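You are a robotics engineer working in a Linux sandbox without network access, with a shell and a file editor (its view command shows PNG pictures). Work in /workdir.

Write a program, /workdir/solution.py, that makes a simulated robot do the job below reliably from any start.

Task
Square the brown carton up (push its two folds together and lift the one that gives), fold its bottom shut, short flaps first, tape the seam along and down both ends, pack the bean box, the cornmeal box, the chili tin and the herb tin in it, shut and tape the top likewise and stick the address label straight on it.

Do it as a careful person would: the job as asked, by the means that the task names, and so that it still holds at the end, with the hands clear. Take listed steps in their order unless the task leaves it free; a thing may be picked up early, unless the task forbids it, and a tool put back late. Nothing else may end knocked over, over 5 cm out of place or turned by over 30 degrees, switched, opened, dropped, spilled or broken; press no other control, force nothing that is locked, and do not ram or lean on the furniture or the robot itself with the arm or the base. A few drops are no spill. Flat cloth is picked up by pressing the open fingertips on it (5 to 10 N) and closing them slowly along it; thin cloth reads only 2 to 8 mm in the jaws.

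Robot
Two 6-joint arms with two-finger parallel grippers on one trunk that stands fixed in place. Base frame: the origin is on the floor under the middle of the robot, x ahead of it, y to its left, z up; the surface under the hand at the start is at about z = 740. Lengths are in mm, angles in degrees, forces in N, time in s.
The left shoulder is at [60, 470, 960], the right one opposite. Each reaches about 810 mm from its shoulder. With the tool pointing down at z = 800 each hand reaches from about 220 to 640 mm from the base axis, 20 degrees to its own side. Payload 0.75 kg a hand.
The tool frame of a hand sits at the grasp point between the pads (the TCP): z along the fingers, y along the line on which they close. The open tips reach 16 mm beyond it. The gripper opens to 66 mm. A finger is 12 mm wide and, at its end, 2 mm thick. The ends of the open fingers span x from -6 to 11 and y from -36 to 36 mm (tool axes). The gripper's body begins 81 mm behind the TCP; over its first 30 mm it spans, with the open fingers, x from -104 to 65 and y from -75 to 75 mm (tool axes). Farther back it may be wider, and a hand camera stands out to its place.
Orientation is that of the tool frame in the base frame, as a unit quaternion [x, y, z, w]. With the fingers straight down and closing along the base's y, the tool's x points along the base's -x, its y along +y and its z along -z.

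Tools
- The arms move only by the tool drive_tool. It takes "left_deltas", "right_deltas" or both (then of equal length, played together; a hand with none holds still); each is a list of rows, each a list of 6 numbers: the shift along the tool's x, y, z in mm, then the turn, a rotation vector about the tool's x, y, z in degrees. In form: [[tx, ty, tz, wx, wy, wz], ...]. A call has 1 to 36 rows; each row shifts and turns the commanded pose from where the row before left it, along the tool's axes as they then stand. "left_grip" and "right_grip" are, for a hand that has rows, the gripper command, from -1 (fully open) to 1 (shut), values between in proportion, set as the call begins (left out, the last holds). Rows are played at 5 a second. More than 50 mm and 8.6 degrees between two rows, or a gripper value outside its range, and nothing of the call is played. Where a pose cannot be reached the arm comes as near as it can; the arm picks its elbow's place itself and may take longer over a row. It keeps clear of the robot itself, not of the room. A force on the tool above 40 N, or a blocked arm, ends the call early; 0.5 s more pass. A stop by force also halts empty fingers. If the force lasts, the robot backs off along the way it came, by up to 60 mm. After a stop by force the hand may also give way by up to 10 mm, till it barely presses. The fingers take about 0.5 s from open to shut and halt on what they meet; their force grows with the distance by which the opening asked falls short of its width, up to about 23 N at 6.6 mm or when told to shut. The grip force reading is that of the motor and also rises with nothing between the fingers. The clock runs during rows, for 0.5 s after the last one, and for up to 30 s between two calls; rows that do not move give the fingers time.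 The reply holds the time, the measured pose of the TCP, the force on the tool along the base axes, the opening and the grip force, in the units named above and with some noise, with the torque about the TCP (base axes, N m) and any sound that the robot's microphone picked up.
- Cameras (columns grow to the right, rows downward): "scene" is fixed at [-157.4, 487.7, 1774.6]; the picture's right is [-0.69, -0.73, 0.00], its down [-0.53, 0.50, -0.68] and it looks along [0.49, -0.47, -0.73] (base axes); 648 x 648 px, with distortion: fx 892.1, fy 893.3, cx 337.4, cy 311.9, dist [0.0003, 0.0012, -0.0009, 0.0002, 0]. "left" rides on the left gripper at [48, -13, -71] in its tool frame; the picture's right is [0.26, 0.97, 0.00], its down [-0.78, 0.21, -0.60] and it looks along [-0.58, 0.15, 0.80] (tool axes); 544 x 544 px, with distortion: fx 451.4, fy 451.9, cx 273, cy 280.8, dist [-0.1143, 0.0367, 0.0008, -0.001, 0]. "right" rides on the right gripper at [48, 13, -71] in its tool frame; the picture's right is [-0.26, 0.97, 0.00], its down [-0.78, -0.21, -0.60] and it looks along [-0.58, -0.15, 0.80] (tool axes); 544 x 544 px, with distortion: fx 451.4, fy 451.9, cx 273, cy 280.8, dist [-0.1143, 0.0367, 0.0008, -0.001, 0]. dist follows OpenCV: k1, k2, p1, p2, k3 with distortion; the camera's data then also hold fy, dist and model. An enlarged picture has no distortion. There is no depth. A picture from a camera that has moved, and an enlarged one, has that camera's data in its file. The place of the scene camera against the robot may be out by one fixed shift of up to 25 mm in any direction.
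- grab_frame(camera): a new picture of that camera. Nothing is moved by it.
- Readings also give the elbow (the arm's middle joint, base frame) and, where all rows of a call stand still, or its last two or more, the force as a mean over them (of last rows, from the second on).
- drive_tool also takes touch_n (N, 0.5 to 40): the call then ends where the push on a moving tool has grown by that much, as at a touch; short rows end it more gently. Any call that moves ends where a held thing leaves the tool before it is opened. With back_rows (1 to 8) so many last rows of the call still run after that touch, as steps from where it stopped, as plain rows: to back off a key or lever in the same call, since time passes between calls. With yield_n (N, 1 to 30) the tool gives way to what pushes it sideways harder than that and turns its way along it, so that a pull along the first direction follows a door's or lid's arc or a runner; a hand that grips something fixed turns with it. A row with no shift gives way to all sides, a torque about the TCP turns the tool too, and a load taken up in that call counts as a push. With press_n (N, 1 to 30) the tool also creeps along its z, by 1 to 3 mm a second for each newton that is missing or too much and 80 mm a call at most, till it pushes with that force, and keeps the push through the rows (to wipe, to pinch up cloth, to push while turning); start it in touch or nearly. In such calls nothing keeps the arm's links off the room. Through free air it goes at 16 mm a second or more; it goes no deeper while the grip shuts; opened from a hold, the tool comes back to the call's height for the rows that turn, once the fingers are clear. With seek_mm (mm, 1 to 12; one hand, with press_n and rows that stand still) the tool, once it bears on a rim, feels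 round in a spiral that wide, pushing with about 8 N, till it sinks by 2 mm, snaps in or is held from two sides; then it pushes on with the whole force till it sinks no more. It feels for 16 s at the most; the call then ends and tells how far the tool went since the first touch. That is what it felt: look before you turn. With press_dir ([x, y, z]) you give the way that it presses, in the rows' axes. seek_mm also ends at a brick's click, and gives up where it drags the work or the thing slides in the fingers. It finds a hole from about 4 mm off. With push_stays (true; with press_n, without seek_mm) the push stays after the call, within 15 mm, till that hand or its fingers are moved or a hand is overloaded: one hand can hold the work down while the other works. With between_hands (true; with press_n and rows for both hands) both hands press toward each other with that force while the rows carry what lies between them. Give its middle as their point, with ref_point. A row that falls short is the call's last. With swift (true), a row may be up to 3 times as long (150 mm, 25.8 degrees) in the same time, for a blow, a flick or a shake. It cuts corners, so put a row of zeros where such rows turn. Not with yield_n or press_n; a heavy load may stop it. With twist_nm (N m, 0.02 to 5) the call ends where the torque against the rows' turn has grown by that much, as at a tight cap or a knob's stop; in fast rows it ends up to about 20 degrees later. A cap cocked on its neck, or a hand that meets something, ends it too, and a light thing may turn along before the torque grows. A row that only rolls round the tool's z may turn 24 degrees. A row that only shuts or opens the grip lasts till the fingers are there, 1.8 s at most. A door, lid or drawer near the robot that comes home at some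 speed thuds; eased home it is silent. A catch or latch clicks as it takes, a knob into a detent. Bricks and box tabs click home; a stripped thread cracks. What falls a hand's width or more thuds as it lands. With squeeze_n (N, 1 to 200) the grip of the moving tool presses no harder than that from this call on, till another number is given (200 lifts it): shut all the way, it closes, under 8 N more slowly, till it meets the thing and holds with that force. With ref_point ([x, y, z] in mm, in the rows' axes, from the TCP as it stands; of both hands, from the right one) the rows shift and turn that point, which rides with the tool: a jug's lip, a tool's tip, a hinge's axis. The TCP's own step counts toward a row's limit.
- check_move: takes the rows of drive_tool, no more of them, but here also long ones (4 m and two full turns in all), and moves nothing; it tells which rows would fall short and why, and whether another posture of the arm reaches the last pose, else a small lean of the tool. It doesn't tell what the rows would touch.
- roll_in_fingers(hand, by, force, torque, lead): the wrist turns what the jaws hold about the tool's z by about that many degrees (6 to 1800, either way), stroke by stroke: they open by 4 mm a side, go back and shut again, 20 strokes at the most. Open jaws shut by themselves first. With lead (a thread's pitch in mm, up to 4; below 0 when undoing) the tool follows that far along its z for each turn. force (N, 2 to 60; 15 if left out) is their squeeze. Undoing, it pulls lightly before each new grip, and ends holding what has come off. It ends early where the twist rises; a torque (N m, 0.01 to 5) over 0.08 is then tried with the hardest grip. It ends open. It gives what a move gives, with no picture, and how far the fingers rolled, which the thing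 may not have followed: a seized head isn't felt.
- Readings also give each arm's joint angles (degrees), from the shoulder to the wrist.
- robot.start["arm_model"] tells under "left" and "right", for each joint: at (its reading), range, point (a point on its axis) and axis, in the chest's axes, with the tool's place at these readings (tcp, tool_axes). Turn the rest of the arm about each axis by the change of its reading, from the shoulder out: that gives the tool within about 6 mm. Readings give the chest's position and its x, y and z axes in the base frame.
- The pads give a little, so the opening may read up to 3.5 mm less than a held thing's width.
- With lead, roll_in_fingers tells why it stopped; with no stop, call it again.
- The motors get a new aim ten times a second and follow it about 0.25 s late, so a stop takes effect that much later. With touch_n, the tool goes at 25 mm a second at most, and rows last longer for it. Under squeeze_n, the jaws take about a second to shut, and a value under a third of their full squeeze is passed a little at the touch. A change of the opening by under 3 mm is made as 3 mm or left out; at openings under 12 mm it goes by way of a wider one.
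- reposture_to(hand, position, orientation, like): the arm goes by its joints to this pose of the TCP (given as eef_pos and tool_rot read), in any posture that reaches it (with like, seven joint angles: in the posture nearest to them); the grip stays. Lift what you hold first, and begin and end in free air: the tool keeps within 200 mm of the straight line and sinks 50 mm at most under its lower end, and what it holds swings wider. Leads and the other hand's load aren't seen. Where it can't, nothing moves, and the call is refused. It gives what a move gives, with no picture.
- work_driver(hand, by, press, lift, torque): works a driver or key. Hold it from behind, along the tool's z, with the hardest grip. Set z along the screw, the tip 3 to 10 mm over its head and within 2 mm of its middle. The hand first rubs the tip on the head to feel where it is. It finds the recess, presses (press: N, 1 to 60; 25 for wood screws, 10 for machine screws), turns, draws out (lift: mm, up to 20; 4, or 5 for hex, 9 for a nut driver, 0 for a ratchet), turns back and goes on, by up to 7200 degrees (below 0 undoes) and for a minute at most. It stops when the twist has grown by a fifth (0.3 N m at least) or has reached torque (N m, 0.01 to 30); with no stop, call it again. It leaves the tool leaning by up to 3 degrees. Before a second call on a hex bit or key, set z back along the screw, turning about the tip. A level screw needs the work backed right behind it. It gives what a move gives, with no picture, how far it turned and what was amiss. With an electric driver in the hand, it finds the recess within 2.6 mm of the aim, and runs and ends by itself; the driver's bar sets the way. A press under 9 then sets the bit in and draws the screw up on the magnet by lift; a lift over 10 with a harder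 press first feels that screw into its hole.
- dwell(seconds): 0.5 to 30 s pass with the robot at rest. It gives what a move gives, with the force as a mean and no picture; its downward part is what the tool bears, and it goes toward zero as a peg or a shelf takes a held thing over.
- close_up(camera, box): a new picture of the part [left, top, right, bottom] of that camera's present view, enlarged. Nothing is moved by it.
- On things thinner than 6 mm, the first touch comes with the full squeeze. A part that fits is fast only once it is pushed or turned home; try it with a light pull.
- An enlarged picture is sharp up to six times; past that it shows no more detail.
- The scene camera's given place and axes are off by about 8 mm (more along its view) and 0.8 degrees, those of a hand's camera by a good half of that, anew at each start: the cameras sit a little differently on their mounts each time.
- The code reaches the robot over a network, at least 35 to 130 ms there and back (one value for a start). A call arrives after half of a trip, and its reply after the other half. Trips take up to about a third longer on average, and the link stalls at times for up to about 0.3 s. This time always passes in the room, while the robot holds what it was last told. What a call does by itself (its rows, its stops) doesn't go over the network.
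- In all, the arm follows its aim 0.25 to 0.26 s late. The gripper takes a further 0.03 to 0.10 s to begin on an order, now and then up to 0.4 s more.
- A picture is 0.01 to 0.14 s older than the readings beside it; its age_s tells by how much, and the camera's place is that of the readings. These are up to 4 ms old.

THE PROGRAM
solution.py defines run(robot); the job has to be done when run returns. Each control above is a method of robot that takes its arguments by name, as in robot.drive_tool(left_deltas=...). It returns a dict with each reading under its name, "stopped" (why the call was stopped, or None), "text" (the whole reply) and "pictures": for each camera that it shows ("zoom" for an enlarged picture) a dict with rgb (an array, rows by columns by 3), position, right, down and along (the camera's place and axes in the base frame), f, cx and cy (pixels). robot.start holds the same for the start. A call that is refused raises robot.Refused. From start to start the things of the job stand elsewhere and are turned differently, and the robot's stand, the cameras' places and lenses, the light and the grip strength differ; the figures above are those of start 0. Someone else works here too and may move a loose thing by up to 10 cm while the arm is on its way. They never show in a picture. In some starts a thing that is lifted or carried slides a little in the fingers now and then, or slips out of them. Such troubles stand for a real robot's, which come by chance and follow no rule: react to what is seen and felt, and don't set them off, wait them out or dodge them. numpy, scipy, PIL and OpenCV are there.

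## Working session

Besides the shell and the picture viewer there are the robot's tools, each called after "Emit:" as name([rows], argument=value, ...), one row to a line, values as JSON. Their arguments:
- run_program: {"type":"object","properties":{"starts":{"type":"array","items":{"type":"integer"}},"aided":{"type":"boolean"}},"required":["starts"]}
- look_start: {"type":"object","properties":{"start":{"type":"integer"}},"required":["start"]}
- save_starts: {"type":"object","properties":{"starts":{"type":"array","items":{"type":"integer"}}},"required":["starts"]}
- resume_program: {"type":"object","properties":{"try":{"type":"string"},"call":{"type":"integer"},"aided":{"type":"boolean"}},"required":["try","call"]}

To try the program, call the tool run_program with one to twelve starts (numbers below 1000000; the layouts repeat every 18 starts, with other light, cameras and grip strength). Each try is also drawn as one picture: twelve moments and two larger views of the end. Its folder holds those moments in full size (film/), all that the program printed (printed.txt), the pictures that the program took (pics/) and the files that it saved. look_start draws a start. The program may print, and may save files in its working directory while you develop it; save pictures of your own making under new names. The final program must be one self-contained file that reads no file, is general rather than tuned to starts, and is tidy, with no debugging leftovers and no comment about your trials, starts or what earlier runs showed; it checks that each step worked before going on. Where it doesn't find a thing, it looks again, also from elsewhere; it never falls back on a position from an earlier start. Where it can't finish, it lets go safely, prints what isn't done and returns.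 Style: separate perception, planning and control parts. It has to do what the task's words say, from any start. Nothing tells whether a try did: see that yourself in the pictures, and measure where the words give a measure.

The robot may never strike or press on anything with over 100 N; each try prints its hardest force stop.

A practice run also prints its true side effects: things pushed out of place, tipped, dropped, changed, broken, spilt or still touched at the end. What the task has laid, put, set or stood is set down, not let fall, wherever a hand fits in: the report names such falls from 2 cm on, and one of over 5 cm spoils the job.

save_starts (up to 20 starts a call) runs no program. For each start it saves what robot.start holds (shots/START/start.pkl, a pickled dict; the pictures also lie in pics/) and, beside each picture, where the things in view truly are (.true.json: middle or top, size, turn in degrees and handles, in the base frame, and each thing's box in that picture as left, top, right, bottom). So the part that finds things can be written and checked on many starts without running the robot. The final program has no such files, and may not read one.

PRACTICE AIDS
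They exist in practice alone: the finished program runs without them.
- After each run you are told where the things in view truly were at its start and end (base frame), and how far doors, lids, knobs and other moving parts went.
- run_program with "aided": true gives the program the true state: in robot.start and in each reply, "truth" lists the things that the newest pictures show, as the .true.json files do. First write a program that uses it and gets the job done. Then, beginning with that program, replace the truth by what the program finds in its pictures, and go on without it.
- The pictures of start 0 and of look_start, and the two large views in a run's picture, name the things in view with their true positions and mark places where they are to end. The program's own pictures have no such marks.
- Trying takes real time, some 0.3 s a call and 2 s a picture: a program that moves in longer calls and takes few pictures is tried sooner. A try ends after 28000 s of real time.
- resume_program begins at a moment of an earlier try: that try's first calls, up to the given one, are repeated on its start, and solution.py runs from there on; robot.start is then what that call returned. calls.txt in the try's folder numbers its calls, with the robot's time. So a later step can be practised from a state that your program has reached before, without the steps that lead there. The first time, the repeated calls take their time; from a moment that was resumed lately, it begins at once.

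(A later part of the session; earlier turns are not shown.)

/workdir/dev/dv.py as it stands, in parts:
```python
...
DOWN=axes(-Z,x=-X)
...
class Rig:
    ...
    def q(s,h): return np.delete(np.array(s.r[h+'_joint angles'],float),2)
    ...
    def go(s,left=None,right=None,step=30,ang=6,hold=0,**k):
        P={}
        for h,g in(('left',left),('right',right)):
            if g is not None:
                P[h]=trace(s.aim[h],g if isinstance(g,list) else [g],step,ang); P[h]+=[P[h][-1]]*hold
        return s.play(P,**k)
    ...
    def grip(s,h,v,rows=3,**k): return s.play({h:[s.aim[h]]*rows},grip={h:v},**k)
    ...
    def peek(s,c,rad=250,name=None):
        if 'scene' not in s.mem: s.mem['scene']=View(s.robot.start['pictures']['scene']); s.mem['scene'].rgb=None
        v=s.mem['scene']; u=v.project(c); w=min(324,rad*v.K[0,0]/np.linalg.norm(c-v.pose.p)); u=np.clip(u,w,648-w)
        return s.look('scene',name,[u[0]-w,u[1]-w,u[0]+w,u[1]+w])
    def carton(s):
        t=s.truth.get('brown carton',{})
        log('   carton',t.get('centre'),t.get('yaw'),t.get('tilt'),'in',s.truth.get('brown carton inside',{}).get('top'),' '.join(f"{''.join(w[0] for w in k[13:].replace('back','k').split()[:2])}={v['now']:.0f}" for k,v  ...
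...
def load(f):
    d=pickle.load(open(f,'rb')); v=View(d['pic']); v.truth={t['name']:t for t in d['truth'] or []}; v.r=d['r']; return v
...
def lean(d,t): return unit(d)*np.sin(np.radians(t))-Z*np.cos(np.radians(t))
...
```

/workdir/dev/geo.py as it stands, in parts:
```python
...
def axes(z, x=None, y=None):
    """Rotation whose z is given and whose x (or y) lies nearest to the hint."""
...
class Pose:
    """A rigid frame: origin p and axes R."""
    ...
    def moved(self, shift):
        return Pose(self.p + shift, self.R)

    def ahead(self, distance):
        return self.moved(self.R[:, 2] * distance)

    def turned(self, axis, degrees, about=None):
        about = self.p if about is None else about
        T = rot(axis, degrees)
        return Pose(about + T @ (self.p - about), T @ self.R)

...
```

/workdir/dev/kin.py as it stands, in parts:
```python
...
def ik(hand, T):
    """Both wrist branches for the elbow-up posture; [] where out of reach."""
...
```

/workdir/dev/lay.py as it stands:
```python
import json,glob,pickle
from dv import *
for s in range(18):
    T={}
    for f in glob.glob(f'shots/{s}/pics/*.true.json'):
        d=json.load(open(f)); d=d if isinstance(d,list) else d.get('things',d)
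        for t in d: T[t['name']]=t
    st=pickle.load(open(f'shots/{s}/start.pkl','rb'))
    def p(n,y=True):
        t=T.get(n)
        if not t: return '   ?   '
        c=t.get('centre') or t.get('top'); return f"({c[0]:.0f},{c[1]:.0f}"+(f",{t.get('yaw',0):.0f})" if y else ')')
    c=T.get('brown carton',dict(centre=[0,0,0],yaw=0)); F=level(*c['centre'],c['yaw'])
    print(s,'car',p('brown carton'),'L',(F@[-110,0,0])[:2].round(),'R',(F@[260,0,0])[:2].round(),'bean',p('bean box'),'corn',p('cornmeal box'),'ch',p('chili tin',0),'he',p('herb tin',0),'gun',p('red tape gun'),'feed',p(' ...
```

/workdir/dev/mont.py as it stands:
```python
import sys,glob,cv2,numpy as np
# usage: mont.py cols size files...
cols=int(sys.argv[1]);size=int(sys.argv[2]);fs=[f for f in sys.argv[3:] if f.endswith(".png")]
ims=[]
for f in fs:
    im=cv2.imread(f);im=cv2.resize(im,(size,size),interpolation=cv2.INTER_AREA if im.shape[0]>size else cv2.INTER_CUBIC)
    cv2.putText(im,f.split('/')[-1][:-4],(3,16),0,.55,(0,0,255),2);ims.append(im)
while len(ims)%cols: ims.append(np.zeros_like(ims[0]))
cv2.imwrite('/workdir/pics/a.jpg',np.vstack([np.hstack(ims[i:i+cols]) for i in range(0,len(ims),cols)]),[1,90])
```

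View /workdir/start0/pics/000_scene.png

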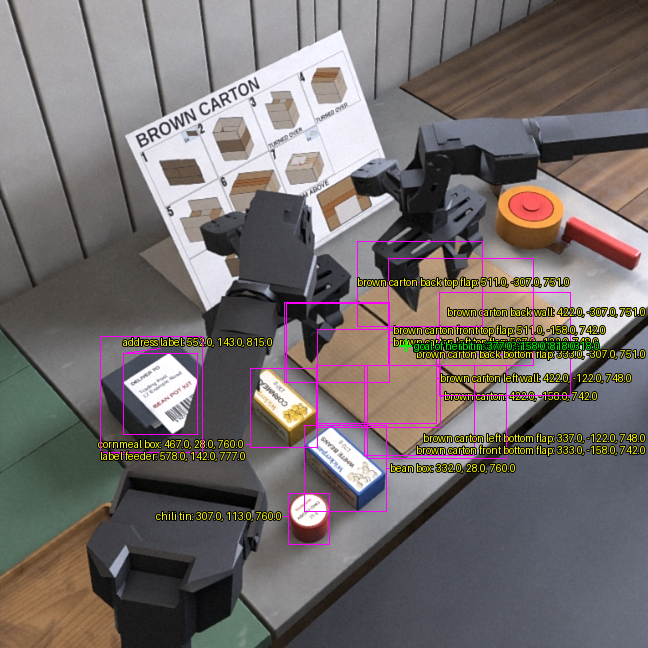

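```bash
cd /workdir; cat dev/exp.py; cat last; cat py; ./py dev/lay.py; ls runs/026_start11; tail -20 runs/026_start11/log.txt
```

```text
from dv import *
def run(robot):
    g=Rig(robot,('028_start11',47)); c=vec(372,-190,850)
    def ang():
        g.peek(c,280); t=g.truth; log('   ANG',t['brown carton left wall']['now'],t['brown carton left wall']['centre'],t['brown carton right wall']['centre'],t['brown carton']['tilt'],t['brown carton']['yaw'],tipof(g.pose('left')),tipof(g.pose('right')))
    g.peek(vec(345,-85,805),70)
    for dz in (15,15,30,30,30):
        g.go(left=g.aim['left'].moved(Z*dz),right=g.aim['right'].moved(Z*dz),step=4,hold=2); ang()
#!/bin/bash
# last [cols size]: print log of newest run and montage
d=$(ls -d /workdir/runs/* | tail -1); echo $d; cd $d; cut -c1-${W:-230} log.txt | tail -${N:-60}; tail -5 printed.txt | cut -c1-300
if [ -n "$1" ]; then c=$1; s=$2; shift; shift; /workdir/py /workdir/dev/mont.py $c $s ${@:-v*.png}; fi
#!/bin/bash
PYTHONPATH=$PYTHONPATH:/workdir/dev exec python3 "$@"
0 car (422,-158,-90) L [422. -48.] R [ 422. -418.] bean (332,28,0) corn (467,28,0) ch (307,113) he (442,145) gun    ?    feed (578,142,-90) leaf    ?    cam [-157.  488. 1775.]
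1 car (365,-216,-77) L [ 340. -109.] R [ 423. -469.] bean (518,16,-5) corn (254,-4,1) ch (287,136) he (430,96) gun    ?    feed (561,145,-88) leaf    ?    cam [-159.  438. 1819.]
2 car (372,-157,-90) L [372. -47.] R [ 372. -417.] bean (282,28,0) corn (417,28,0) ch (256,201) he (346,165) gun    ?    feed (528,143,-90) leaf    ?    cam [ 268. -762. 1431.]
3 car (365,-110,-66) L [320. -10.] R [ 471. -348.] bean (329,82,-11) corn (521,149,30) ch (279,164) he (402,196) gun    ?    feed    ?    leaf    ?    cam [ 258. -630. 1567.]
4 car    ?    L [-110.    0.] R [260.   0.] bean (255,-3,-8) corn (392,-54,1) ch (574,-107) he (253,78) gun    ?    feed (583,98,-95) leaf    ?    cam [ 231. -862. 1424.]
5 car (422,-258,-90) L [ 422. -148.] R [ 422. -518.] bean (341,-88,34) corn (589,-109,-98) ch (325,66) he (412,49) gun    ?    feed (578,42,-90) leaf    ?    cam [  67.  252. 1531.]
6 car (348,-165,-91) L [350. -55.] R [ 343. -425.] bean (293,29,0) corn (432,4,0) ch (451,149) he (284,175) gun    ?    feed    ?    leaf    ?    cam [ 288. -669. 1507.]
7 car (436,-179,-114) L [481. -79.] R [ 330. -417.] bean (323,-5,1) corn (574,22,-19) ch (454,194) he (465,45) gun    ?    feed    ?    leaf    ?    cam [  95. -780. 1405.]
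8 car (358,-148,-72) L [324. -43.] R [ 438. -395.] bean (332,81,31) corn (551,53,-38) ch (286,200) he (469,187) gun    ?    feed (599,202,-89) leaf    ?    cam [ 248. -730. 1375.]
9 car (389,-235,-118) L [ 441. -138.] R [ 267. -465.] bean (282,-37,-14) corn (427,-15,56) ch (262,57) he (442,104) gun    ?    feed    ?    leaf    ?    cam [ 164. -789. 1462.]
10 car (372,-158,-90) L [372. -48.] R [ 372. -418.] bean (279,132,-108) corn (417,28,0) ch (519,-1) he (386,141) gun    ?    feed (528,142,-90) leaf    ?    cam [  -7.  240. 1593.]
11 car (372,-107,-90) L [372.   3.] R [ 372. -367.] bean (430,91,-176) corn (554,62,-156) ch (297,93) he (383,175) gun    ?    feed (528,193,-90) leaf    ?    cam [ -98.  409. 1378.]
12 car    ?    L [-110.    0.] R [260.   0.] bean (263,51,-32) corn (425,3,179) ch (257,-51) he (534,-2) gun    ?    feed (432,129,-74) leaf    ?    cam [   8. -769. 1406.]
13 car (372,-58,-90) L [372.  52.] R [ 372. -318.] bean (282,128,0) corn (417,128,0) ch (257,213) he (383,266) gun    ?    feed    ?    leaf    ?    cam [-545. -960. 1836.]
14 car    ?    L [-110.    0.] R [260.   0.] bean (282,-72,0) corn (417,-72,0) ch (369,49) he (274,86) gun    ?    feed (528,42,-90) leaf (731,-322,-90) cam [  36. -833. 1396.]
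15 car (342,-76,-80) L [323.  32.] R [ 387. -332.] bean (298,265,177) corn (434,122,-8) ch (402,212) he (252,125) gun    ?    feed    ?    leaf    ?    cam [-464. -733. 2124.]
16 car (422,-208,-90) L [422. -98.] R [ 422. -468.] bean (332,-22,0) corn (482,-36,-82) ch (333,154) he (457,143) gun    ?    feed (578,92,-90) leaf    ?    cam [ 275. -647. 1589.]
17 car (416,-167,-104) L [443. -60.] R [ 353. -419.] bean (264,9,3) corn (405,50,-48) ch (236,88) he (397,164) gun    ?    feed    ?    leaf    ?    cam [ 254. -646. 1583.]
calls.txt
film
film.png
hist.pkl
loads.pkl
log.txt
pics
printed.txt
solution.py
v01_scene.pkl
v01_scene.png
v02_scene.pkl
v02_scene.png
v03_scene.pkl
v03_scene.png
v04_scene.pkl
v04_scene.png
v05_scene.pkl
v05_scene.png
v06_scene.pkl
v06_scene.png
v07_scene.pkl
v07_scene.png
v08_scene.pkl
v08_scene.png
#28 r [ 373. -147.  871.] e [10.6 -0.1 24.8] [ 2. -2. -0.] F [ -7. -12.  25.] M [0.58, 0.34, 0.28] op 64.4 q [47 25 91 -2 63 48]
   ANG 135.0 [388.0, -179.0, 742.0] 0 [ 370.8 -180.7  114.5]
#30 r [ 361. -239.  912.] e [-1.5  4.7  1.1] [ 1. -0.  0.] F [2. 3. 3.] M [0.09, 0.08, 0.02] op 66.1 q [ 38  11 104  -2  65  39]
   ANG 102.9 [379.0, -199.0, 742.0] 0 [ 358.8 -273.1  156.3]
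#32 r [ 362. -244.  936.] e [-0.8  0.  -1.1] [0. 0. 0.] F [-0.  0. -2.] M [0.01, 0.0, -0.03] op 66.1 q [ 38   9 102  -3  71  39]
   ANG 89.4 [379.0, -199.0, 742.0] 0 [ 359.2 -277.9  181.5]
#34 r [ 363. -244.  938.] e [0.2 0.4 0.3] [0. 0. 0.] F [ 0.  0. -2.] M [0.03, -0.05, -0.02] op 66.1 q [ 38   9 102  -2  71  39]
   ANG 89.4 [379.0, -199.0, 742.0] 0 [ 360.3 -277.4  182.8]
#36 r [ 363. -269.  915.] e [0.3 2.9 5.3] [ 1. -0.  0.] F [-3.  0. 12.] M [0.38, 0.2, 0.08] op 65.8 q [ 35   8 108  -2  65  36]
   ANG 90.4 [379.0, -199.0, 742.0] 0 [ 360.4 -302.4  159.6]
#38 r [ 379. -132.  870.] e [16.7 -2.8 59. ] [ 4. -3. -1.] F [5. 4. 2.] M [0.07, 0.04, -0.06] op 66.1 q [47 26 89 -2 61 49]
    {'stopped': 'stopped in row 26 (right hand): the force on the tool passed its limit at 41 N (the rea
   ANG 135.0 [392.0, -166.0, 742.0] 0 [ 377.2 -164.7  112.8]
#40 r [ 379. -131.  870.] e [ 16.5  99.8 -37.5] [ 4. -4. -1.] F [0. 0. 4.] M [0.1, 0.08, 0.05] op 65.8 q [48 26 89 -3 61 50]
    {'stopped': 'stopped in row 7 (right hand): the force on the tool passed its limit at 44 N (the read
   ANG 135.0 [392.0, -165.0, 742.0] 0 [ 377.1 -164.3  113.1]
#42 r [ 361. -220.  925.] e [-2.8  1.1 -3.4] [ 0.  0. -0.] F [ 4.  4. -1.] M [0.05, 0.01, -0.08] op 66.1 q [ 41  12 100  -2  69  42]
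#43 r [ 361. -232.  932.] e [-1.1 -0.7 -2.9] [ 0.  0. -0.] F [ 3.  3. -0.] M [0.0, -0.01, -0.01] op 66.1 q [ 39  11 100  -2  71  40]
   ANG 92.3 [386.0, -174.0, 742.0] 0 [ 358.8 -265.8  177. ]
```

```bash
cd /workdir/runs/026_start11; /workdir/py /workdir/dev/mont.py 2 640 v04_scene.png v01_scene.png; cat calls.txt | sed -n 28,38p | cut -c1-200; /workdir/py -c "
from dv import *
v=load('v04_scene.pkl')
for k,t in v.truth.items(): print(k,{a:b for a,b in t.items() if a not in('name','box')})
"
```

```text
28 48.9 s drive_tool
29 49.0 s close_up
30 55.8 s drive_tool
31 55.8 s close_up
32 60.2 s drive_tool
33 60.3 s close_up
34 67.0 s drive_tool
35 67.1 s close_up
36 70.3 s drive_tool
37 70.4 s close_up
38 76.0 s drive_tool
brown carton {'centre': [379.0, -199.0, 742.0], 'size': [220.0, 101.0, 4.0], 'yaw': -92.0, 'tilt': 0, 'foot_top_z': [740.0, 743.0]}
bean box {'centre': [430.0, 91.0, 760.0], 'size': [105.0, 50.0, 40.0], 'yaw': -176.0, 'tilt': 0, 'foot_top_z': [740.0, 780.0]}
cornmeal box {'centre': [554.0, 62.0, 760.0], 'size': [105.0, 50.0, 40.0], 'yaw': -156.0, 'tilt': 0, 'foot_top_z': [740.0, 780.0]}
chili tin {'centre': [297.0, 93.0, 760.0], 'size': [50.0, 50.0, 40.0], 'yaw': 0.0, 'tilt': 0, 'foot_top_z': [740.0, 780.0]}
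herb tin {'centre': [383.0, 175.0, 760.0], 'size': [50.0, 50.0, 40.0], 'yaw': -113.0, 'tilt': 0, 'foot_top_z': [740.0, 780.0]}
address label {'centre': [502.0, 193.0, 815.0], 'size': [76.0, 114.0, 0.0], 'yaw': -90.0, 'tilt': 0, 'foot_top_z': [814.0, 816.0]}
brown carton back wall {'centre': [379.0, -201.0, 895.0], 'moves': 'turns', 'axis': [-1.0, 0.03, 0.0], 'pivot': [376.0, -310.0, 893.0], 'now': 90.6, 'shut_open': [90.0, 0.0]}
brown carton back bottom flap {'centre': [291.0, -198.0, 895.0], 'handles': [[260.0, -232.0, 895.0]], 'moves': 'turns', 'axis': [-0.03, -1.0, 0.0], 'pivot': [329.0, -199.0, 895.0], 'now': 0.0, 'shut_open': [90.0, 0.0]}
brown carton back top flap {'centre': [468.0, -203.0, 895.0], 'handles': [[498.0, -204.0, 895.0]], 'moves': 'turns', 'axis': [0.03, 1.0, 0.0], 'pivot': [430.0, -202.0, 895.0], 'now': 0.0, 'shut_open': [90.0, 0.0]}
brown carton right wall {'centre': [376.0, -312.0, 819.0], 'moves': 'turns', 'axis': [-1.0, 0.03, 0.0], 'pivot': [376.0, -309.0, 743.0], 'now': 89.4, 'shut_open': [90.0, 0.0]}
brown carton left wall {'centre': [383.0, -88.0, 819.0], 'moves': 'turns', 'axis': [-1.0, 0.03, 0.0], 'pivot': [383.0, -91.0, 894.0], 'now': 89.4, 'shut_open': [90.0, 0.0]}
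brown carton right bottom flap {'centre': [291.0, -309.0, 818.0], 'handles': [[261.0, -307.0, 794.0]], 'moves': 'turns', 'axis': [0.0, 0.01, -1.0], 'pivot': [329.0, -310.0, 818.0], 'now': -0.0, 'shut_open': [90.0, 0.0]}
brown carton left bottom flap {'centre': [298.0, -85.0, 819.0], 'handles': [[268.0, -84.0, 843.0]], 'moves': 'turns', 'axis': [0.0, -0.01, 1.0], 'pivot': [336.0, -86.0, 819.0], 'now': 0.0, 'shut_open': [90.0, 0.0]}
brown carton right top flap {'centre': [460.0, -314.0, 818.0], 'handles': [[490.0, -315.0, 818.0]], 'moves': 'turns', 'axis': [0.0, -0.01, 1.0], 'pivot': [422.0, -313.0, 818.0], 'now': -0.0, 'shut_open': [90.0, 0.0]}
brown carton left top flap {'centre': [468.0, -91.0, 819.0], 'handles': [[498.0, -92.0, 819.0]], 'moves': 'turns', 'axis': [0.0, 0.01, -1.0], 'pivot': [430.0, -90.0, 819.0], 'now': -0.0, 'shut_open': [90.0, 0.0]}
brown carton front bottom flap {'centre': [291.0, -196.0, 742.0], 'handles': [[262.0, -159.0, 742.0]], 'moves': 'turns', 'axis': [0.03, 1.0, 0.0], 'pivot': [329.0, -197.0, 742.0], 'now': 0.5, 'shut_open': [90.0, 0.0]}
```

View /workdir/pics/a.jpg

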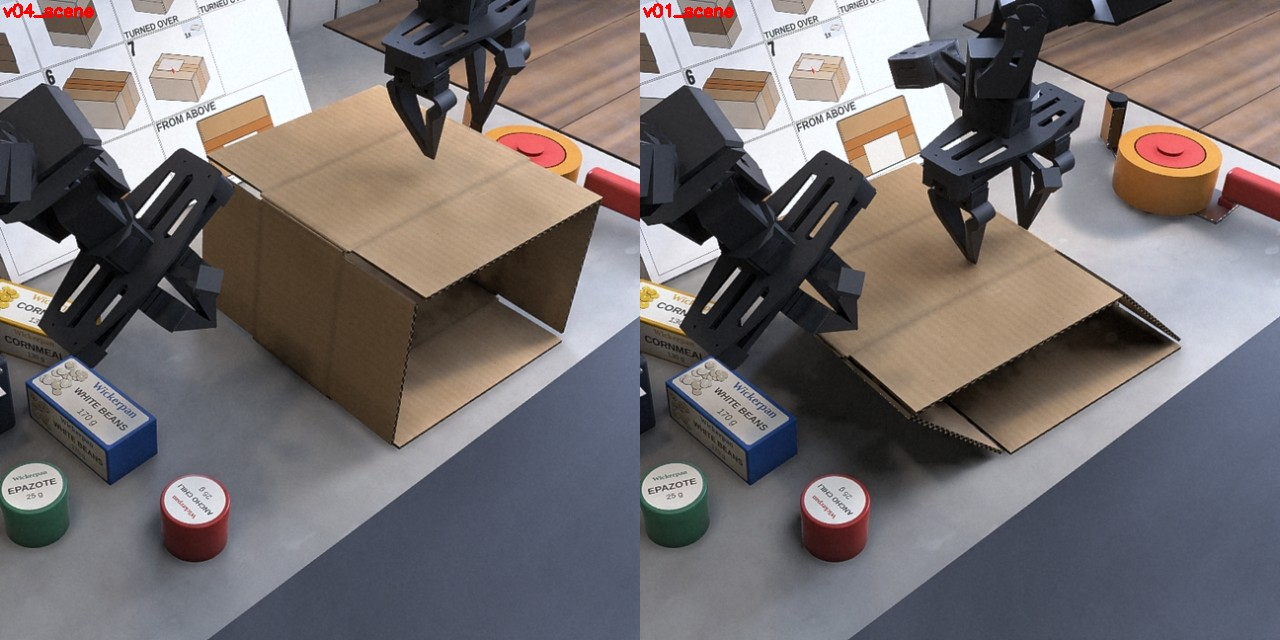

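```bash
cd /workdir; cat > /tmp/a.py <<'E'
from dv import *
for l0 in (40,50,60):
  for xe in (340,380,420):
    T0=Pose((275,-309,835),axes(lean(X,l0),x=-X))
    C0=Pose((379,-199,818))
    C1=Pose((xe,-199,866),rot(Y,90))
    T1=C1@C0.inv()@T0
    print(l0,xe,ik('right',T0)[0].round(),T1.p,[q.round() for q in ik('right',T1)][:1])
E
./py /tmp/a.py
```

```text
40 340 [ 62.  -1. 156. -85.  35. 139.] [ 357. -309.  970.] [array([ 20.,  28.,  81.,  17., 118.,  21.])]
40 380 [ 62.  -1. 156. -85.  35. 139.] [ 397. -309.  970.] [array([ 18.,  36.,  68.,  17., 124.,  21.])]
40 420 [ 62.  -1. 156. -85.  35. 139.] [ 437. -309.  970.] [array([ 17.,  45.,  50.,  17., 132.,  23.])]
50 340 [ 69.   6. 158. -97.  46. 159.] [ 357. -309.  970.] [array([ 21.,  22.,  85.,  14., 110.,  21.])]
50 380 [ 69.   6. 158. -97.  46. 159.] [ 397. -309.  970.] [array([ 19.,  30.,  73.,  13., 115.,  21.])]
50 420 [ 69.   6. 158. -97.  46. 159.] [ 437. -309.  970.] [array([ 18.,  38.,  59.,  13., 121.,  21.])]
60 340 [  75.   15.  159. -101.   59.  174.] [ 357. -309.  970.] [array([ 22.,  16.,  91.,  11., 101.,  21.])]
60 380 [  75.   15.  159. -101.   59.  174.] [ 397. -309.  970.] [array([ 20.,  23.,  80.,  10., 105.,  20.])]
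60 420 [  75.   15.  159. -101.   59.  174.] [ 437. -309.  970.] [array([ 19.,  31.,  67.,  10., 110.,  20.])]
```

```bash
cd /workdir; cat > dev/exp.py <<'E'
from dv import *
def run(robot):
    g=Rig(robot,('026_start11',35)); c=vec(372,-190,850)
    def ang():
        g.peek(c,300); g.carton()
    T0=Pose((272,-308.5,838),rot(Z,-2)@axes(lean(X,45),x=-X))
    g.go(right=[Pose((300,-309,960),DOWN),T0.ahead(-50).moved(Z*60),T0.ahead(-50)],hold=1); ang()
    g.go(right=T0,step=10,hold=2); ang()
    g.grip('right',1,5); ang()
    T0=g.aim['right']
    piv=vec(506,-199,742)
    def at(a,dx): return T0.turned(rot(Z,-2)@Y,a,piv).moved(X*dx)
    for a0,a1 in((0,15),(15,30),(30,50),(50,70),(70,90)):
        g.go(right=[at(a,-a*2.2+0) for a in np.linspace(a0,a1,6)[1:]],hold=1); ang()
    g.grip('right',-1,5); ang()
    g.go(right=g.aim['right'].ahead(-50)); ang()
E

```

```text
(no output)
```

Emit:
resume_program(try="026_start11", call=35, aided=true)

```text
start 11: the program crashed; ended at 87 s after 18 calls; force stops 0; side effects: parcel back bottom is still touched; parcel right bottom is still touched; picture: runs/031_start11/film.png
truly, at the start (base frame, mm): brown carton middle [372.0, -107.0, 742.0], turned -90.0 degrees; bean box middle [430.0, 91.0, 760.0], turned -176.0 degrees; brown carton inside top [327.0, -107.0, 818.0], turned -90.0 degrees; cornmeal box middle [554.0, 62.0, 760.0], turned -156.0 degrees; chili tin middle [297.0, 93.0, 760.0], turned 0.0 degrees; herb tin middle [383.0, 175.0, 760.0], turned -113.0 degrees; address label middle [502.0, 193.0, 815.0], turned -90.0 degrees; label feeder middle [528.0, 193.0, 777.0], turned -90.0 degrees; brown carton left bottom flap middle [287.0, -72.0, 748.0], turned to 0.0 degrees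 (shut 90.0, open 0.0); brown carton left wall middle [372.0, -72.0, 748.0], turned to 2.0 degrees (shut 90.0, open 0.0); brown carton front bottom flap middle [283.0, -107.0, 742.0], turned to 0.0 degrees (shut 90.0, open 0.0); brown carton back wall middle [372.0, -257.0, 751.0], turned to 178.0 degrees (shut 90.0, open 0.0); brown carton back bottom flap middle [283.0, -257.0, 751.0], turned to 0.0 degrees (shut 90.0, open 0.0); brown carton left top flap middle [457.0, -72.0, 748.0], turned to 0.0 degrees (shut 90.0, open 0.0); brown carton front top flap middle [461.0, -107.0, 742.0], turned to 0.0 degrees (shut 90.0, open 0.0); wooden tray middle [347.0, 440.0, 752.0], turned -90.0 degrees
truly, at the end (base frame, mm): brown carton middle [378.0, -206.0, 853.0], turned -93.0 degrees; bean box middle [430.0, 91.0, 760.0], turned -176.0 degrees; brown carton inside top [434.0, -209.0, 922.0], turned -93.0 degrees; cornmeal box middle [554.0, 62.0, 760.0], turned -156.0 degrees; chili tin middle [297.0, 93.0, 760.0], turned 0.0 degrees; herb tin middle [383.0, 175.0, 760.0], turned -113.0 degrees; address label middle [502.0, 193.0, 815.0], turned -90.0 degrees; brown carton right bottom flap middle [414.0, -305.0, 959.0], turned to -1.2 degrees (shut 90.0, open 0.0); brown carton right wall middle [444.0, -306.0, 880.0], turned to 101.8 degrees (shut 90.0, open 0.0); brown carton front bottom flap middle [348.0, -204.0, 937.0], turned to 1.2 degrees (shut 90.0, open 0.0); brown carton left bottom flap middle [425.0, -76.0, 958.0], turned to -8.9 degrees (shut 90.0, open 0.0); brown carton back bottom flap middle [467.0, -180.0, 967.0], turned to 48.2 degrees (shut 90.0, open 0.0); brown carton left wall middle [455.0, -83.0, 880.0], turned to 101.8 degrees (shut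 90.0, open 0.0); brown carton right top flap middle [473.0, -308.0, 800.0], turned to -0.1 degrees (shut 90.0, open 0.0); brown carton back wall middle [521.0, -183.0, 906.0], turned to 78.2 degrees (shut 90.0, open 0.0); brown carton left top flap middle [485.0, -85.0, 800.0], turned to 0.1 degrees (shut 90.0, open 0.0)
truly, parts that move: brown carton left bottom flap turns from 90 (shut) to 0 (open) degrees: 0 at the start, -8.9 to 0 on the way, -8.9 at the end; brown carton left wall turns from 90 (shut) to 0 (open) degrees: 2 at the start, 2 to 101.8 on the way, 101.8 at the end; brown carton front bottom flap turns from 90 (shut) to 0 (open) degrees: 0 at the start, 0 to 2.5 on the way, 1.2 at the end; brown carton back wall turns from 90 (shut) to 0 (open) degrees: 178 at the start, 78.2 to 178 on the way, 78.2 at the end; brown carton back bottom flap turns from 90 (shut) to 0 (open) degrees: 0 at the start, 0 to 53.7 on the way, 48.2 at the end; brown carton left top flap turns from 90 (shut) to 0 (open) degrees: 0 at the start, 0 to 0.1 on the way, 0.1 at the end; brown carton front top flap turns from 90 (shut) to 0 (open) degrees: 0 at the start, 0 to 0 on the way, 0 at the end; brown carton back top flap turns from 90 (shut) to 0 (open) degrees: 0 at the start, 0 to 0 on the way, 0 at the end
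Traceback (most recent call last):
  File "solution.py", line 5, in run
    exp.run(robot)
    ~~~~~~~^^^^^^^
  File "/workdir/dev/exp.py", line 16, in run
    g.go(right=g.aim['right'].ahead(-50)); ang()
    ~~~~^^^^^^^^^^^^^^^^^^^^^^^^^^^^^^^^^
  File "/workdir/dev/dv.py", line 94, in go
    return s.play(P,**k)
           ~~~~~~^^^^^^^
  File "/workdir/dev/dv.py", line 61, in play
    log('UNREACHABLE',h,i,n,g.p,q,ik(h,g)); raise RuntimeError('unreachable')
                                            ^^^^^^^^^^^^^^^^^^^^^^^^^^^^^^^^^
RuntimeError: unreachable
```

```bash
cd /workdir; ./last 4 400
```

```text
/workdir/runs/031_start11
#36 r [ 239. -306.  876.] e [1.9 1.  2.5] [ 1. -1.  0.] F [-1.  0.  7.] M [0.11, -0.06, 0.01] op 66.1 q [ 78 -10 157 -69  48 135]
   carton [380.0, -199.0, 744.0] -92.0 2 in None kb=21 kt=0 kw=89 fb=2 lb=0 lt=-0 lw=91 rb=-0 rt=-0 rw=91
#38 r [ 276. -303.  842.] e [3.8 5.9 4. ] [ 2. -1.  0.] F [-3. -1.  6.] M [0.03, -0.08, 0.0] op 65.8 q [ 66   1 155 -89  41 149]
   carton [389.0, -197.0, 743.0] -90.0 1 in None kb=54 kt=0 kw=87 fb=1 lb=-0 lt=-0 lw=93 rb=-0 rt=-0 rw=93
#40 r [ 276. -304.  840.] e [3.6 4.6 2.4] [ 1. -0.  0.] F [-1.  0.  1.] M [-0.09, -0.05, -0.06] op 2.4 q [ 66   1 155 -89  40 149]
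   carton [401.0, -183.0, 742.0] -90.0 0 in None kb=24 kt=0 kw=89 fb=1 lb=-0 lt=-0 lw=91 rb=-0 rt=-0 rw=91
#42 r [ 273. -310.  896.] e [ 1.4 -0.5  2.2] [ 1. -1. -0.] F [-0.  0. -3.] M [0.06, -0.25, -0.02] op 2.4 q [ 55 -17 147 -41  39  88]
   carton [372.0, -197.0, 770.0] -91.0 15 in [348.0, -197.0, 856.0] kb=24 kt=0 kw=88 fb=1 lb=-0 lt=-0 lw=92 rb=-1 rt=-0 rw=92
#44 r [ 286. -311.  942.] e [0.9 0.2 1.5] [ 1. -1.  0.] F [-1. -2. -1.] M [0.01, -0.38, -0.07] op 2.4 q [ 42 -18 133 -13  53  51]
   carton [351.0, -202.0, 796.0] -91.0 28 in [349.0, -202.0, 884.0] kb=24 kt=0 kw=88 fb=1 lb=-0 lt=-0 lw=92 rb=-1 rt=-0 rw=92
#46 r [ 319. -314.  982.] e [ 1.5 -0.1  2. ] [ 1. -1.  0.] F [-2. -2. -0.] M [0.0, -0.44, -0.06] op 2.4 q [ 29  -6 112   3  77  30]
   carton [341.0, -206.0, 823.0] -91.0 44 in [362.0, -207.0, 910.0] kb=24 kt=0 kw=88 fb=1 lb=-0 lt=-0 lw=92 rb=-1 rt=-0 rw=92
#48 r [ 366. -317.  998.] e [6.8 0.3 6.7] [ 2. -2.  0.] F [ 0. -1.  7.] M [0.18, -1.39, 0.09] op 2.4 q [20 11 90 10 99 21]
   carton [354.0, -206.0, 839.0] -92.0 56 in [393.0, -208.0, 919.0] kb=24 kt=0 kw=88 fb=1 lb=-0 lt=-0 lw=92 rb=-2 rt=-0 rw=92
#50 r [ 402. -319. 1003.] e [ 2.2  1.2 31.1] [ 3. -3.  0.] F [-4. -2. 33.] M [0.09, -1.52, 0.12] op 2.4 q [ 16  29  69  16 120  20]
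   carton [370.0, -206.0, 849.0] -93.0 65 in [421.0, -209.0, 922.0] kb=28 kt=0 kw=88 fb=1 lb=-0 lt=-0 lw=92 rb=-2 rt=-0 rw=92
#52 r [ 403. -320.  978.] e [3.6 0.3 6.4] [ 2. -1.  0.] F [ 1. -1. 12.] M [0.25, -0.28, -0.05] op 65.8 q [ 16  32  69  16 119  19]
   carton [378.0, -206.0, 853.0] -93.0 69 in [434.0, -209.0, 922.0] kb=48 kt=0 kw=78 fb=1 lb=-9 lt=0 lw=102 rb=-1 rt=-0 rw=102
UNREACHABLE right 1 2 [ 435.2 -321.1 1007.4] [ 16.2  35.2  62.3  15.6 125.   22.2] [array([ 15.6,  39.3,  51.8,  16.5, 131.4,  23.7]), array([  15.6,   39.3,   51.8, -163.5, -131.4, -156.3])]
           ~~~~~~^^^^^^^
  File "/workdir/dev/dv.py", line 61, in play
    log('UNREACHABLE',h,i,n,g.p,q,ik(h,g)); raise RuntimeError('unreachable')
                                            ^^^^^^^^^^^^^^^^^^^^^^^^^^^^^^^^^
RuntimeError: unreachable
```

View /workdir/pics/a.jpg

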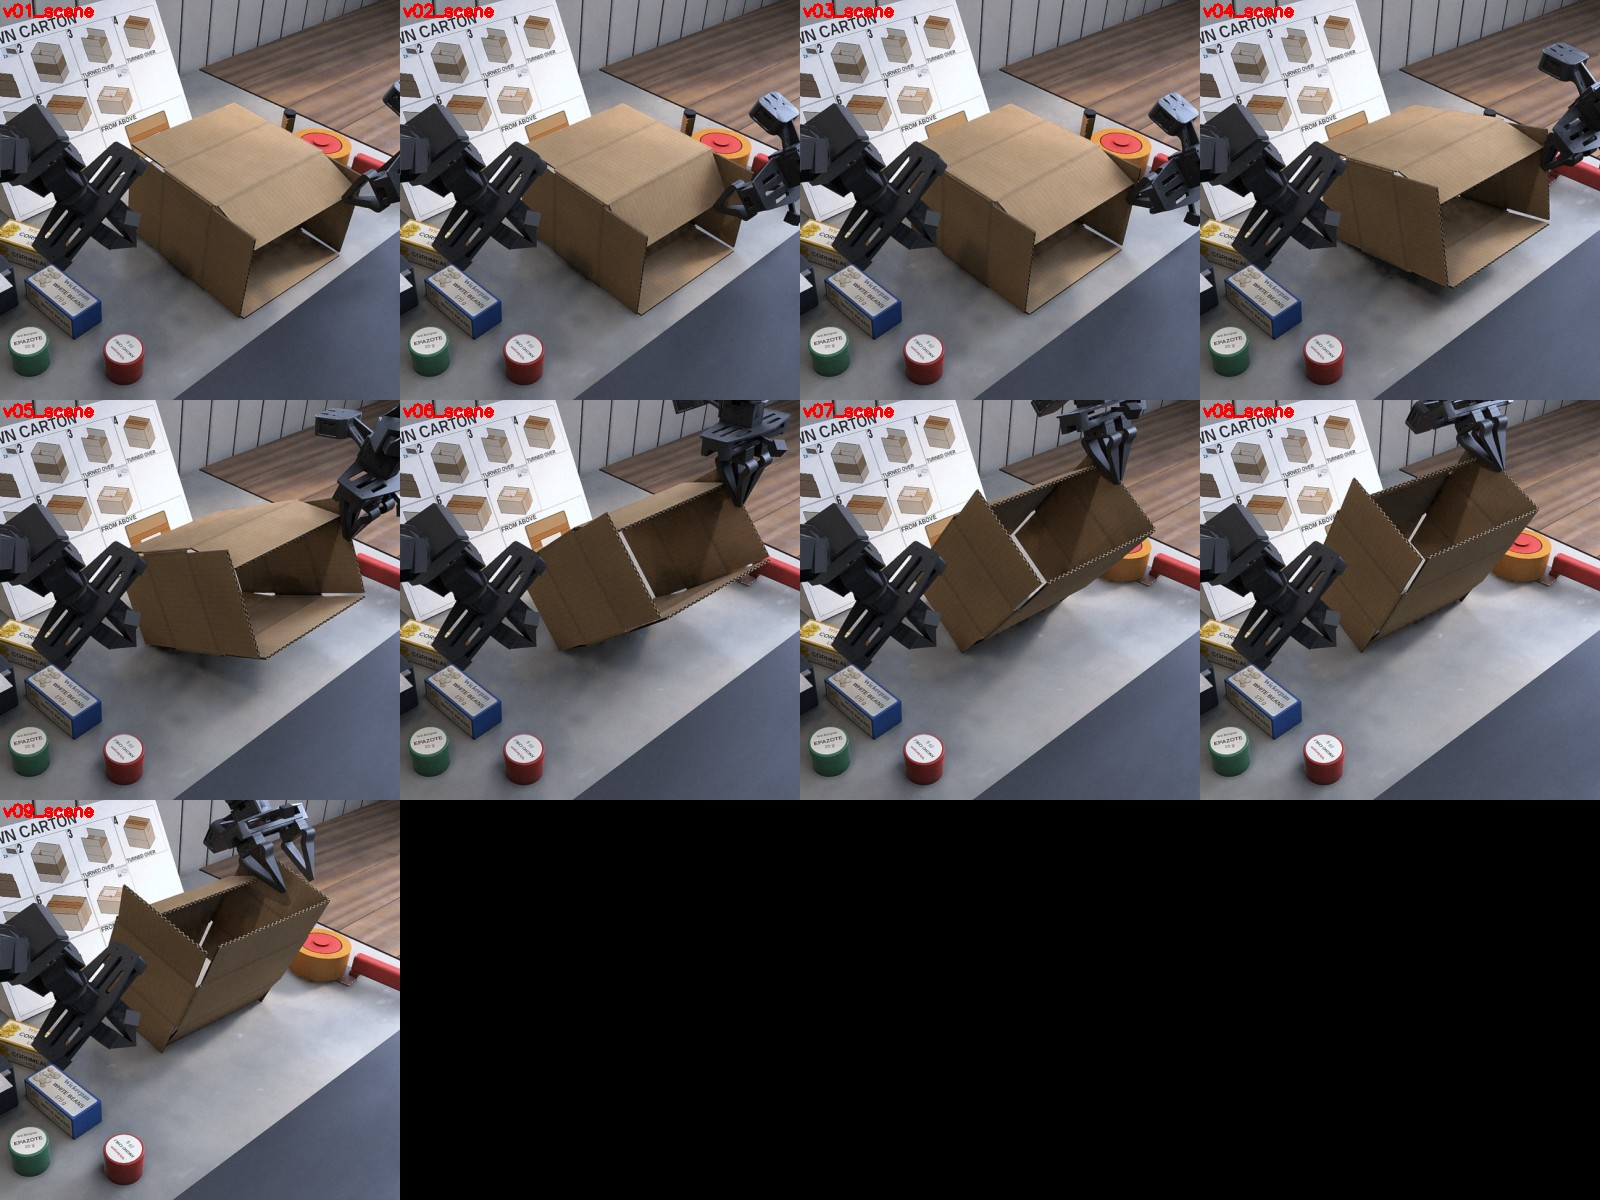

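```bash
cd /workdir
cat > dev/exp.py <<'E'
from dv import *
BOX=np.array([[x,y,z] for x in(-126,126) for y in(-114,114) for z in(-78,78)],float)
def run(robot):
    g=Rig(robot,('026_start11',35)); c=vec(372,-190,850)
    def ang():
        g.peek(c,300); g.carton()
    C0=Pose((379.5,-200,818),rot(Z,-2))
    T0=C0@Pose((-106,-112,-3),axes(lean(X,45),x=-X))
    pre=T0.ahead(-25).moved(-X*30)
    g.go(right=[Pose((300,-309,960),DOWN),pre.moved(Z*110),pre],hold=1); ang()
    g.go(right=T0,step=10,hold=2); ang()
    g.grip('right',1,5); ang()
    H=C0.inv()@g.aim['right']
    def at(t,gap):
        R=rot(Z,-2-88*t)@rot(Y,90*min(1,t*1.0)); p=vec(379.5,-200,0)*(1-t)+t*vec(390,-130,0)
        p[2]=740+gap-(BOX@R.T)[:,2].min(); return Pose(p,R)@H
    g.go(right=at(0,20),hold=1); ang()
    for a0,a1 in((0,.3),(.3,.6),(.6,1)):
        g.go(right=[at(a,20) for a in np.linspace(a0,a1,6)[1:]],hold=1); ang()
    g.go(right=at(1,2),hold=1); ang()
    g.grip('right',-1,5); ang()
    g.go(right=g.aim['right'].ahead(-50)); ang()
E

```

```text
(no output)
```

Emit:
resume_program(try="026_start11", call=35, aided=true)

```text
start 11: the program ran to its end; ended at 89 s after 20 calls; force stops 0; side effects: none; picture: runs/032_start11/film.png
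truly, at the start (base frame, mm): brown carton middle [372.0, -107.0, 742.0], turned -90.0 degrees; bean box middle [430.0, 91.0, 760.0], turned -176.0 degrees; brown carton inside top [327.0, -107.0, 818.0], turned -90.0 degrees; cornmeal box middle [554.0, 62.0, 760.0], turned -156.0 degrees; chili tin middle [297.0, 93.0, 760.0], turned 0.0 degrees; herb tin middle [383.0, 175.0, 760.0], turned -113.0 degrees; address label middle [502.0, 193.0, 815.0], turned -90.0 degrees; label feeder middle [528.0, 193.0, 777.0], turned -90.0 degrees; brown carton left bottom flap middle [287.0, -72.0, 748.0], turned to 0.0 degrees (shut 90.0, open 0.0); brown carton left wall middle [372.0, -72.0, 748.0], turned to 2.0 degrees (shut 90.0, open 0.0); brown carton front bottom flap middle [283.0, -107.0, 742.0], turned to 0.0 degrees (shut 90.0, open 0.0); brown carton back wall middle [372.0, -257.0, 751.0], turned to 178.0 degrees (shut 90.0, open 0.0); brown carton back bottom flap middle [283.0, -257.0, 751.0], turned to 0.0 degrees (shut 90.0, open 0.0); brown carton left top flap middle [457.0, -72.0, 748.0], turned to 0.0 degrees (shut 90.0, open 0.0); brown carton front top flap middle [461.0, -107.0, 742.0], turned to 0.0 degrees (shut 90.0, open 0.0); wooden tray middle [347.0, 440.0, 752.0], turned -90.0 degrees
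truly, at the end (base frame, mm): brown carton middle [385.0, -34.0, 866.0], turned -172.0 degrees; bean box middle [430.0, 91.0, 760.0], turned -176.0 degrees; brown carton inside top [396.0, -109.0, 911.0], turned -172.0 degrees; cornmeal box middle [554.0, 62.0, 760.0], turned -156.0 degrees; chili tin middle [297.0, 93.0, 760.0], turned 0.0 degrees; herb tin middle [383.0, 175.0, 760.0], turned -113.0 degrees; address label middle [502.0, 193.0, 815.0], turned -90.0 degrees; brown carton right bottom flap middle [278.0, -126.0, 951.0], turned to -1.3 degrees (shut 90.0, open 0.0); brown carton front bottom flap middle [385.0, -34.0, 955.0], turned to 0.5 degrees (shut 90.0, open 0.0); brown carton back bottom flap middle [394.0, -187.0, 955.0], turned to 0.0 degrees (shut 90.0, open 0.0); brown carton front top flap middle [385.0, -35.0, 778.0], turned to 1.6 degrees (shut 90.0, open 0.0); brown carton right wall middle [279.0, -126.0, 866.0], turned to 84.8 degrees (shut 90.0, open 0.0); brown carton back wall middle [394.0, -187.0, 866.0], turned to 95.2 degrees (shut 90.0, open 0.0); brown carton left wall middle [500.0, -94.0, 866.0], turned to 84.8 degrees (shut 90.0, open 0.0); brown carton left bottom flap middle [500.0, -94.0, 951.0], turned to 0.0 degrees (shut 90.0, open 0.0); brown carton right top flap middle [279.0, -126.0, 782.0], turned to -0.0 degrees (shut 90.0, open 0.0)
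truly, parts that move: brown carton left bottom flap turns from 90 (shut) to 0 (open) degrees: 0 at the start, 0 to 0 on the way, 0 at the end; brown carton left wall turns from 90 (shut) to 0 (open) degrees: 2 at the start, 2 to 90.6 on the way, 84.8 at the end; brown carton front bottom flap turns from 90 (shut) to 0 (open) degrees: 0 at the start, 0 to 0.5 on the way, 0.5 at the end; brown carton back wall turns from 90 (shut) to 0 (open) degrees: 178 at the start, 89.4 to 178 on the way, 95.2 at the end; brown carton back bottom flap turns from 90 (shut) to 0 (open) degrees: 0 at the start, 0 to 0 on the way, 0 at the end; brown carton left top flap turns from 90 (shut) to 0 (open) degrees: 0 at the start, 0 to 0 on the way, -0 at the end; brown carton front top flap turns from 90 (shut) to 0 (open) degrees: 0 at the start, 0 to 1.6 on the way, 1.6 at the end; brown carton back top flap turns from 90 (shut) to 0 (open) degrees: 0 at the start, 0 to 0 on the way, 0 at the end
```

```bash
cd /workdir; ./last 4 400
```

```text
/workdir/runs/032_start11
#36 r [ 224. -307.  835.] e [2.2 0.8 1.9] [ 0. -1.  0.] F [0. 0. 3.] M [-0.06, -0.05, -0.04] op 66.1 q [ 82   2 159 -77  46 154]
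   carton [379.0, -199.0, 742.0] -92.0 0 in None kb=0 kt=0 kw=91 fb=0 lb=0 lt=-0 lw=89 rb=-0 rt=-0 rw=89
#38 r [ 250. -306.  825.] e [-19.4   2.4  10.4] [ 0. -1.  0.] F [-1. -2.  1.] M [-0.07, -0.04, -0.03] op 66.1 q [ 74   5 157 -87  43 157]
    {'right hand out of reach, approached as far as the arm can': "row 4 (row 4: the arm would meet the 
   carton [379.0, -199.0, 742.0] -92.0 0 in None kb=0 kt=0 kw=91 fb=0 lb=0 lt=-0 lw=89 rb=-0 rt=-0 rw=89
#40 r [ 251. -305.  826.] e [0.9 1.1 0.4] [ 1. -0. -0.] F [-1. -1.  2.] M [-0.08, -0.02, -0.1] op 2.4 q [ 73   5 157 -88  43 157]
   carton [379.0, -184.0, 742.0] -92.0 0 in None kb=0 kt=0 kw=89 fb=0 lb=0 lt=-0 lw=91 rb=-2 rt=-0 rw=91
#42 r [ 251. -304.  845.] e [ 0.8  1.3 -0.8] [ 1.  0. -0.] F [-0. -1. -4.] M [0.06, 0.06, 0.03] op 2.4 q [ 73   0 157 -81  43 147]
   carton [378.0, -185.0, 751.0] -91.0 5 in None kb=0 kt=0 kw=94 fb=0 lb=0 lt=-0 lw=86 rb=-1 rt=-0 rw=86
#44 r [ 235. -225.  947.] e [ 0.3 -0.8 -3.3] [ 0.  0. -0.] F [-3. -3. -2.] M [0.04, -0.09, 0.03] op 2.4 q [ 66  -6 121 -19  67 103]
   carton [347.0, -153.0, 807.0] -113.0 27 in [345.0, -143.0, 895.0] kb=0 kt=0 kw=96 fb=0 lb=0 lt=-0 lw=84 rb=0 rt=-0 rw=84
#46 r [ 258. -167. 1009.] e [ 1.7 -0.4 -4.7] [ 0.  0. -0.] F [-2. -3. -1.] M [-0.07, -0.02, 0.02] op 2.4 q [ 52   0 101   8  76 105]
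   carton [347.0, -97.0, 850.0] -138.0 54 in [375.0, -120.0, 931.0] kb=0 kt=0 kw=96 fb=0 ft=1 lb=0 lt=-0 lw=84 rb=-2 rt=-0 rw=84
#48 r [ 281. -138. 1006.] e [ 0.9 -0.7 -5.8] [-0.  1. -1.] F [ 3.  2. -0.] M [-0.08, 0.17, 0.03] op 2.4 q [ 41  -8 121  47  44 103]
   carton [384.0, -37.0, 873.0] -172.0 90 in [397.0, -112.0, 917.0] kb=0 kt=0 kw=95 fb=0 ft=1 lb=0 lt=-0 lw=85 rb=-4 rt=-0 rw=85
#50 r [ 280. -137.  992.] e [ 0.4 -0.  -0.9] [ 1.  0. -0.] F [-1. -2.  8.] M [-0.37, 0.12, 0.09] op 2.4 q [ 41  -7 123  51  42  98]
   carton [385.0, -34.0, 866.0] -172.0 90 in [396.0, -109.0, 911.0] kb=0 kt=0 kw=95 fb=0 ft=2 lb=0 lt=-0 lw=85 rb=-1 rt=-0 rw=85
#52 r [ 280. -139.  988.] e [ 0.1 -1.6 -5.7] [-0.  0. -0.] F [-0. -0.  1.] M [0.05, -0.01, 0.0] op 66.1 q [ 41  -7 123  50  42  99]
   carton [385.0, -34.0, 866.0] -172.0 90 in [396.0, -109.0, 911.0] kb=0 kt=0 kw=95 fb=0 ft=2 lb=0 lt=-0 lw=85 rb=-1 rt=-0 rw=85
#54 r [ 279. -173. 1022.] e [-0.  -0.5 -6.9] [ 0.  1. -0.] F [-0.  0. -2.] M [0.03, -0.03, -0.02] op 66.1 q [ 35 -13 123  47  51 101]
   carton [385.0, -34.0, 866.0] -172.0 90 in [396.0, -109.0, 911.0] kb=0 kt=0 kw=95 fb=0 ft=2 lb=0 lt=-0 lw=85 rb=-1 rt=-0 rw=85
```

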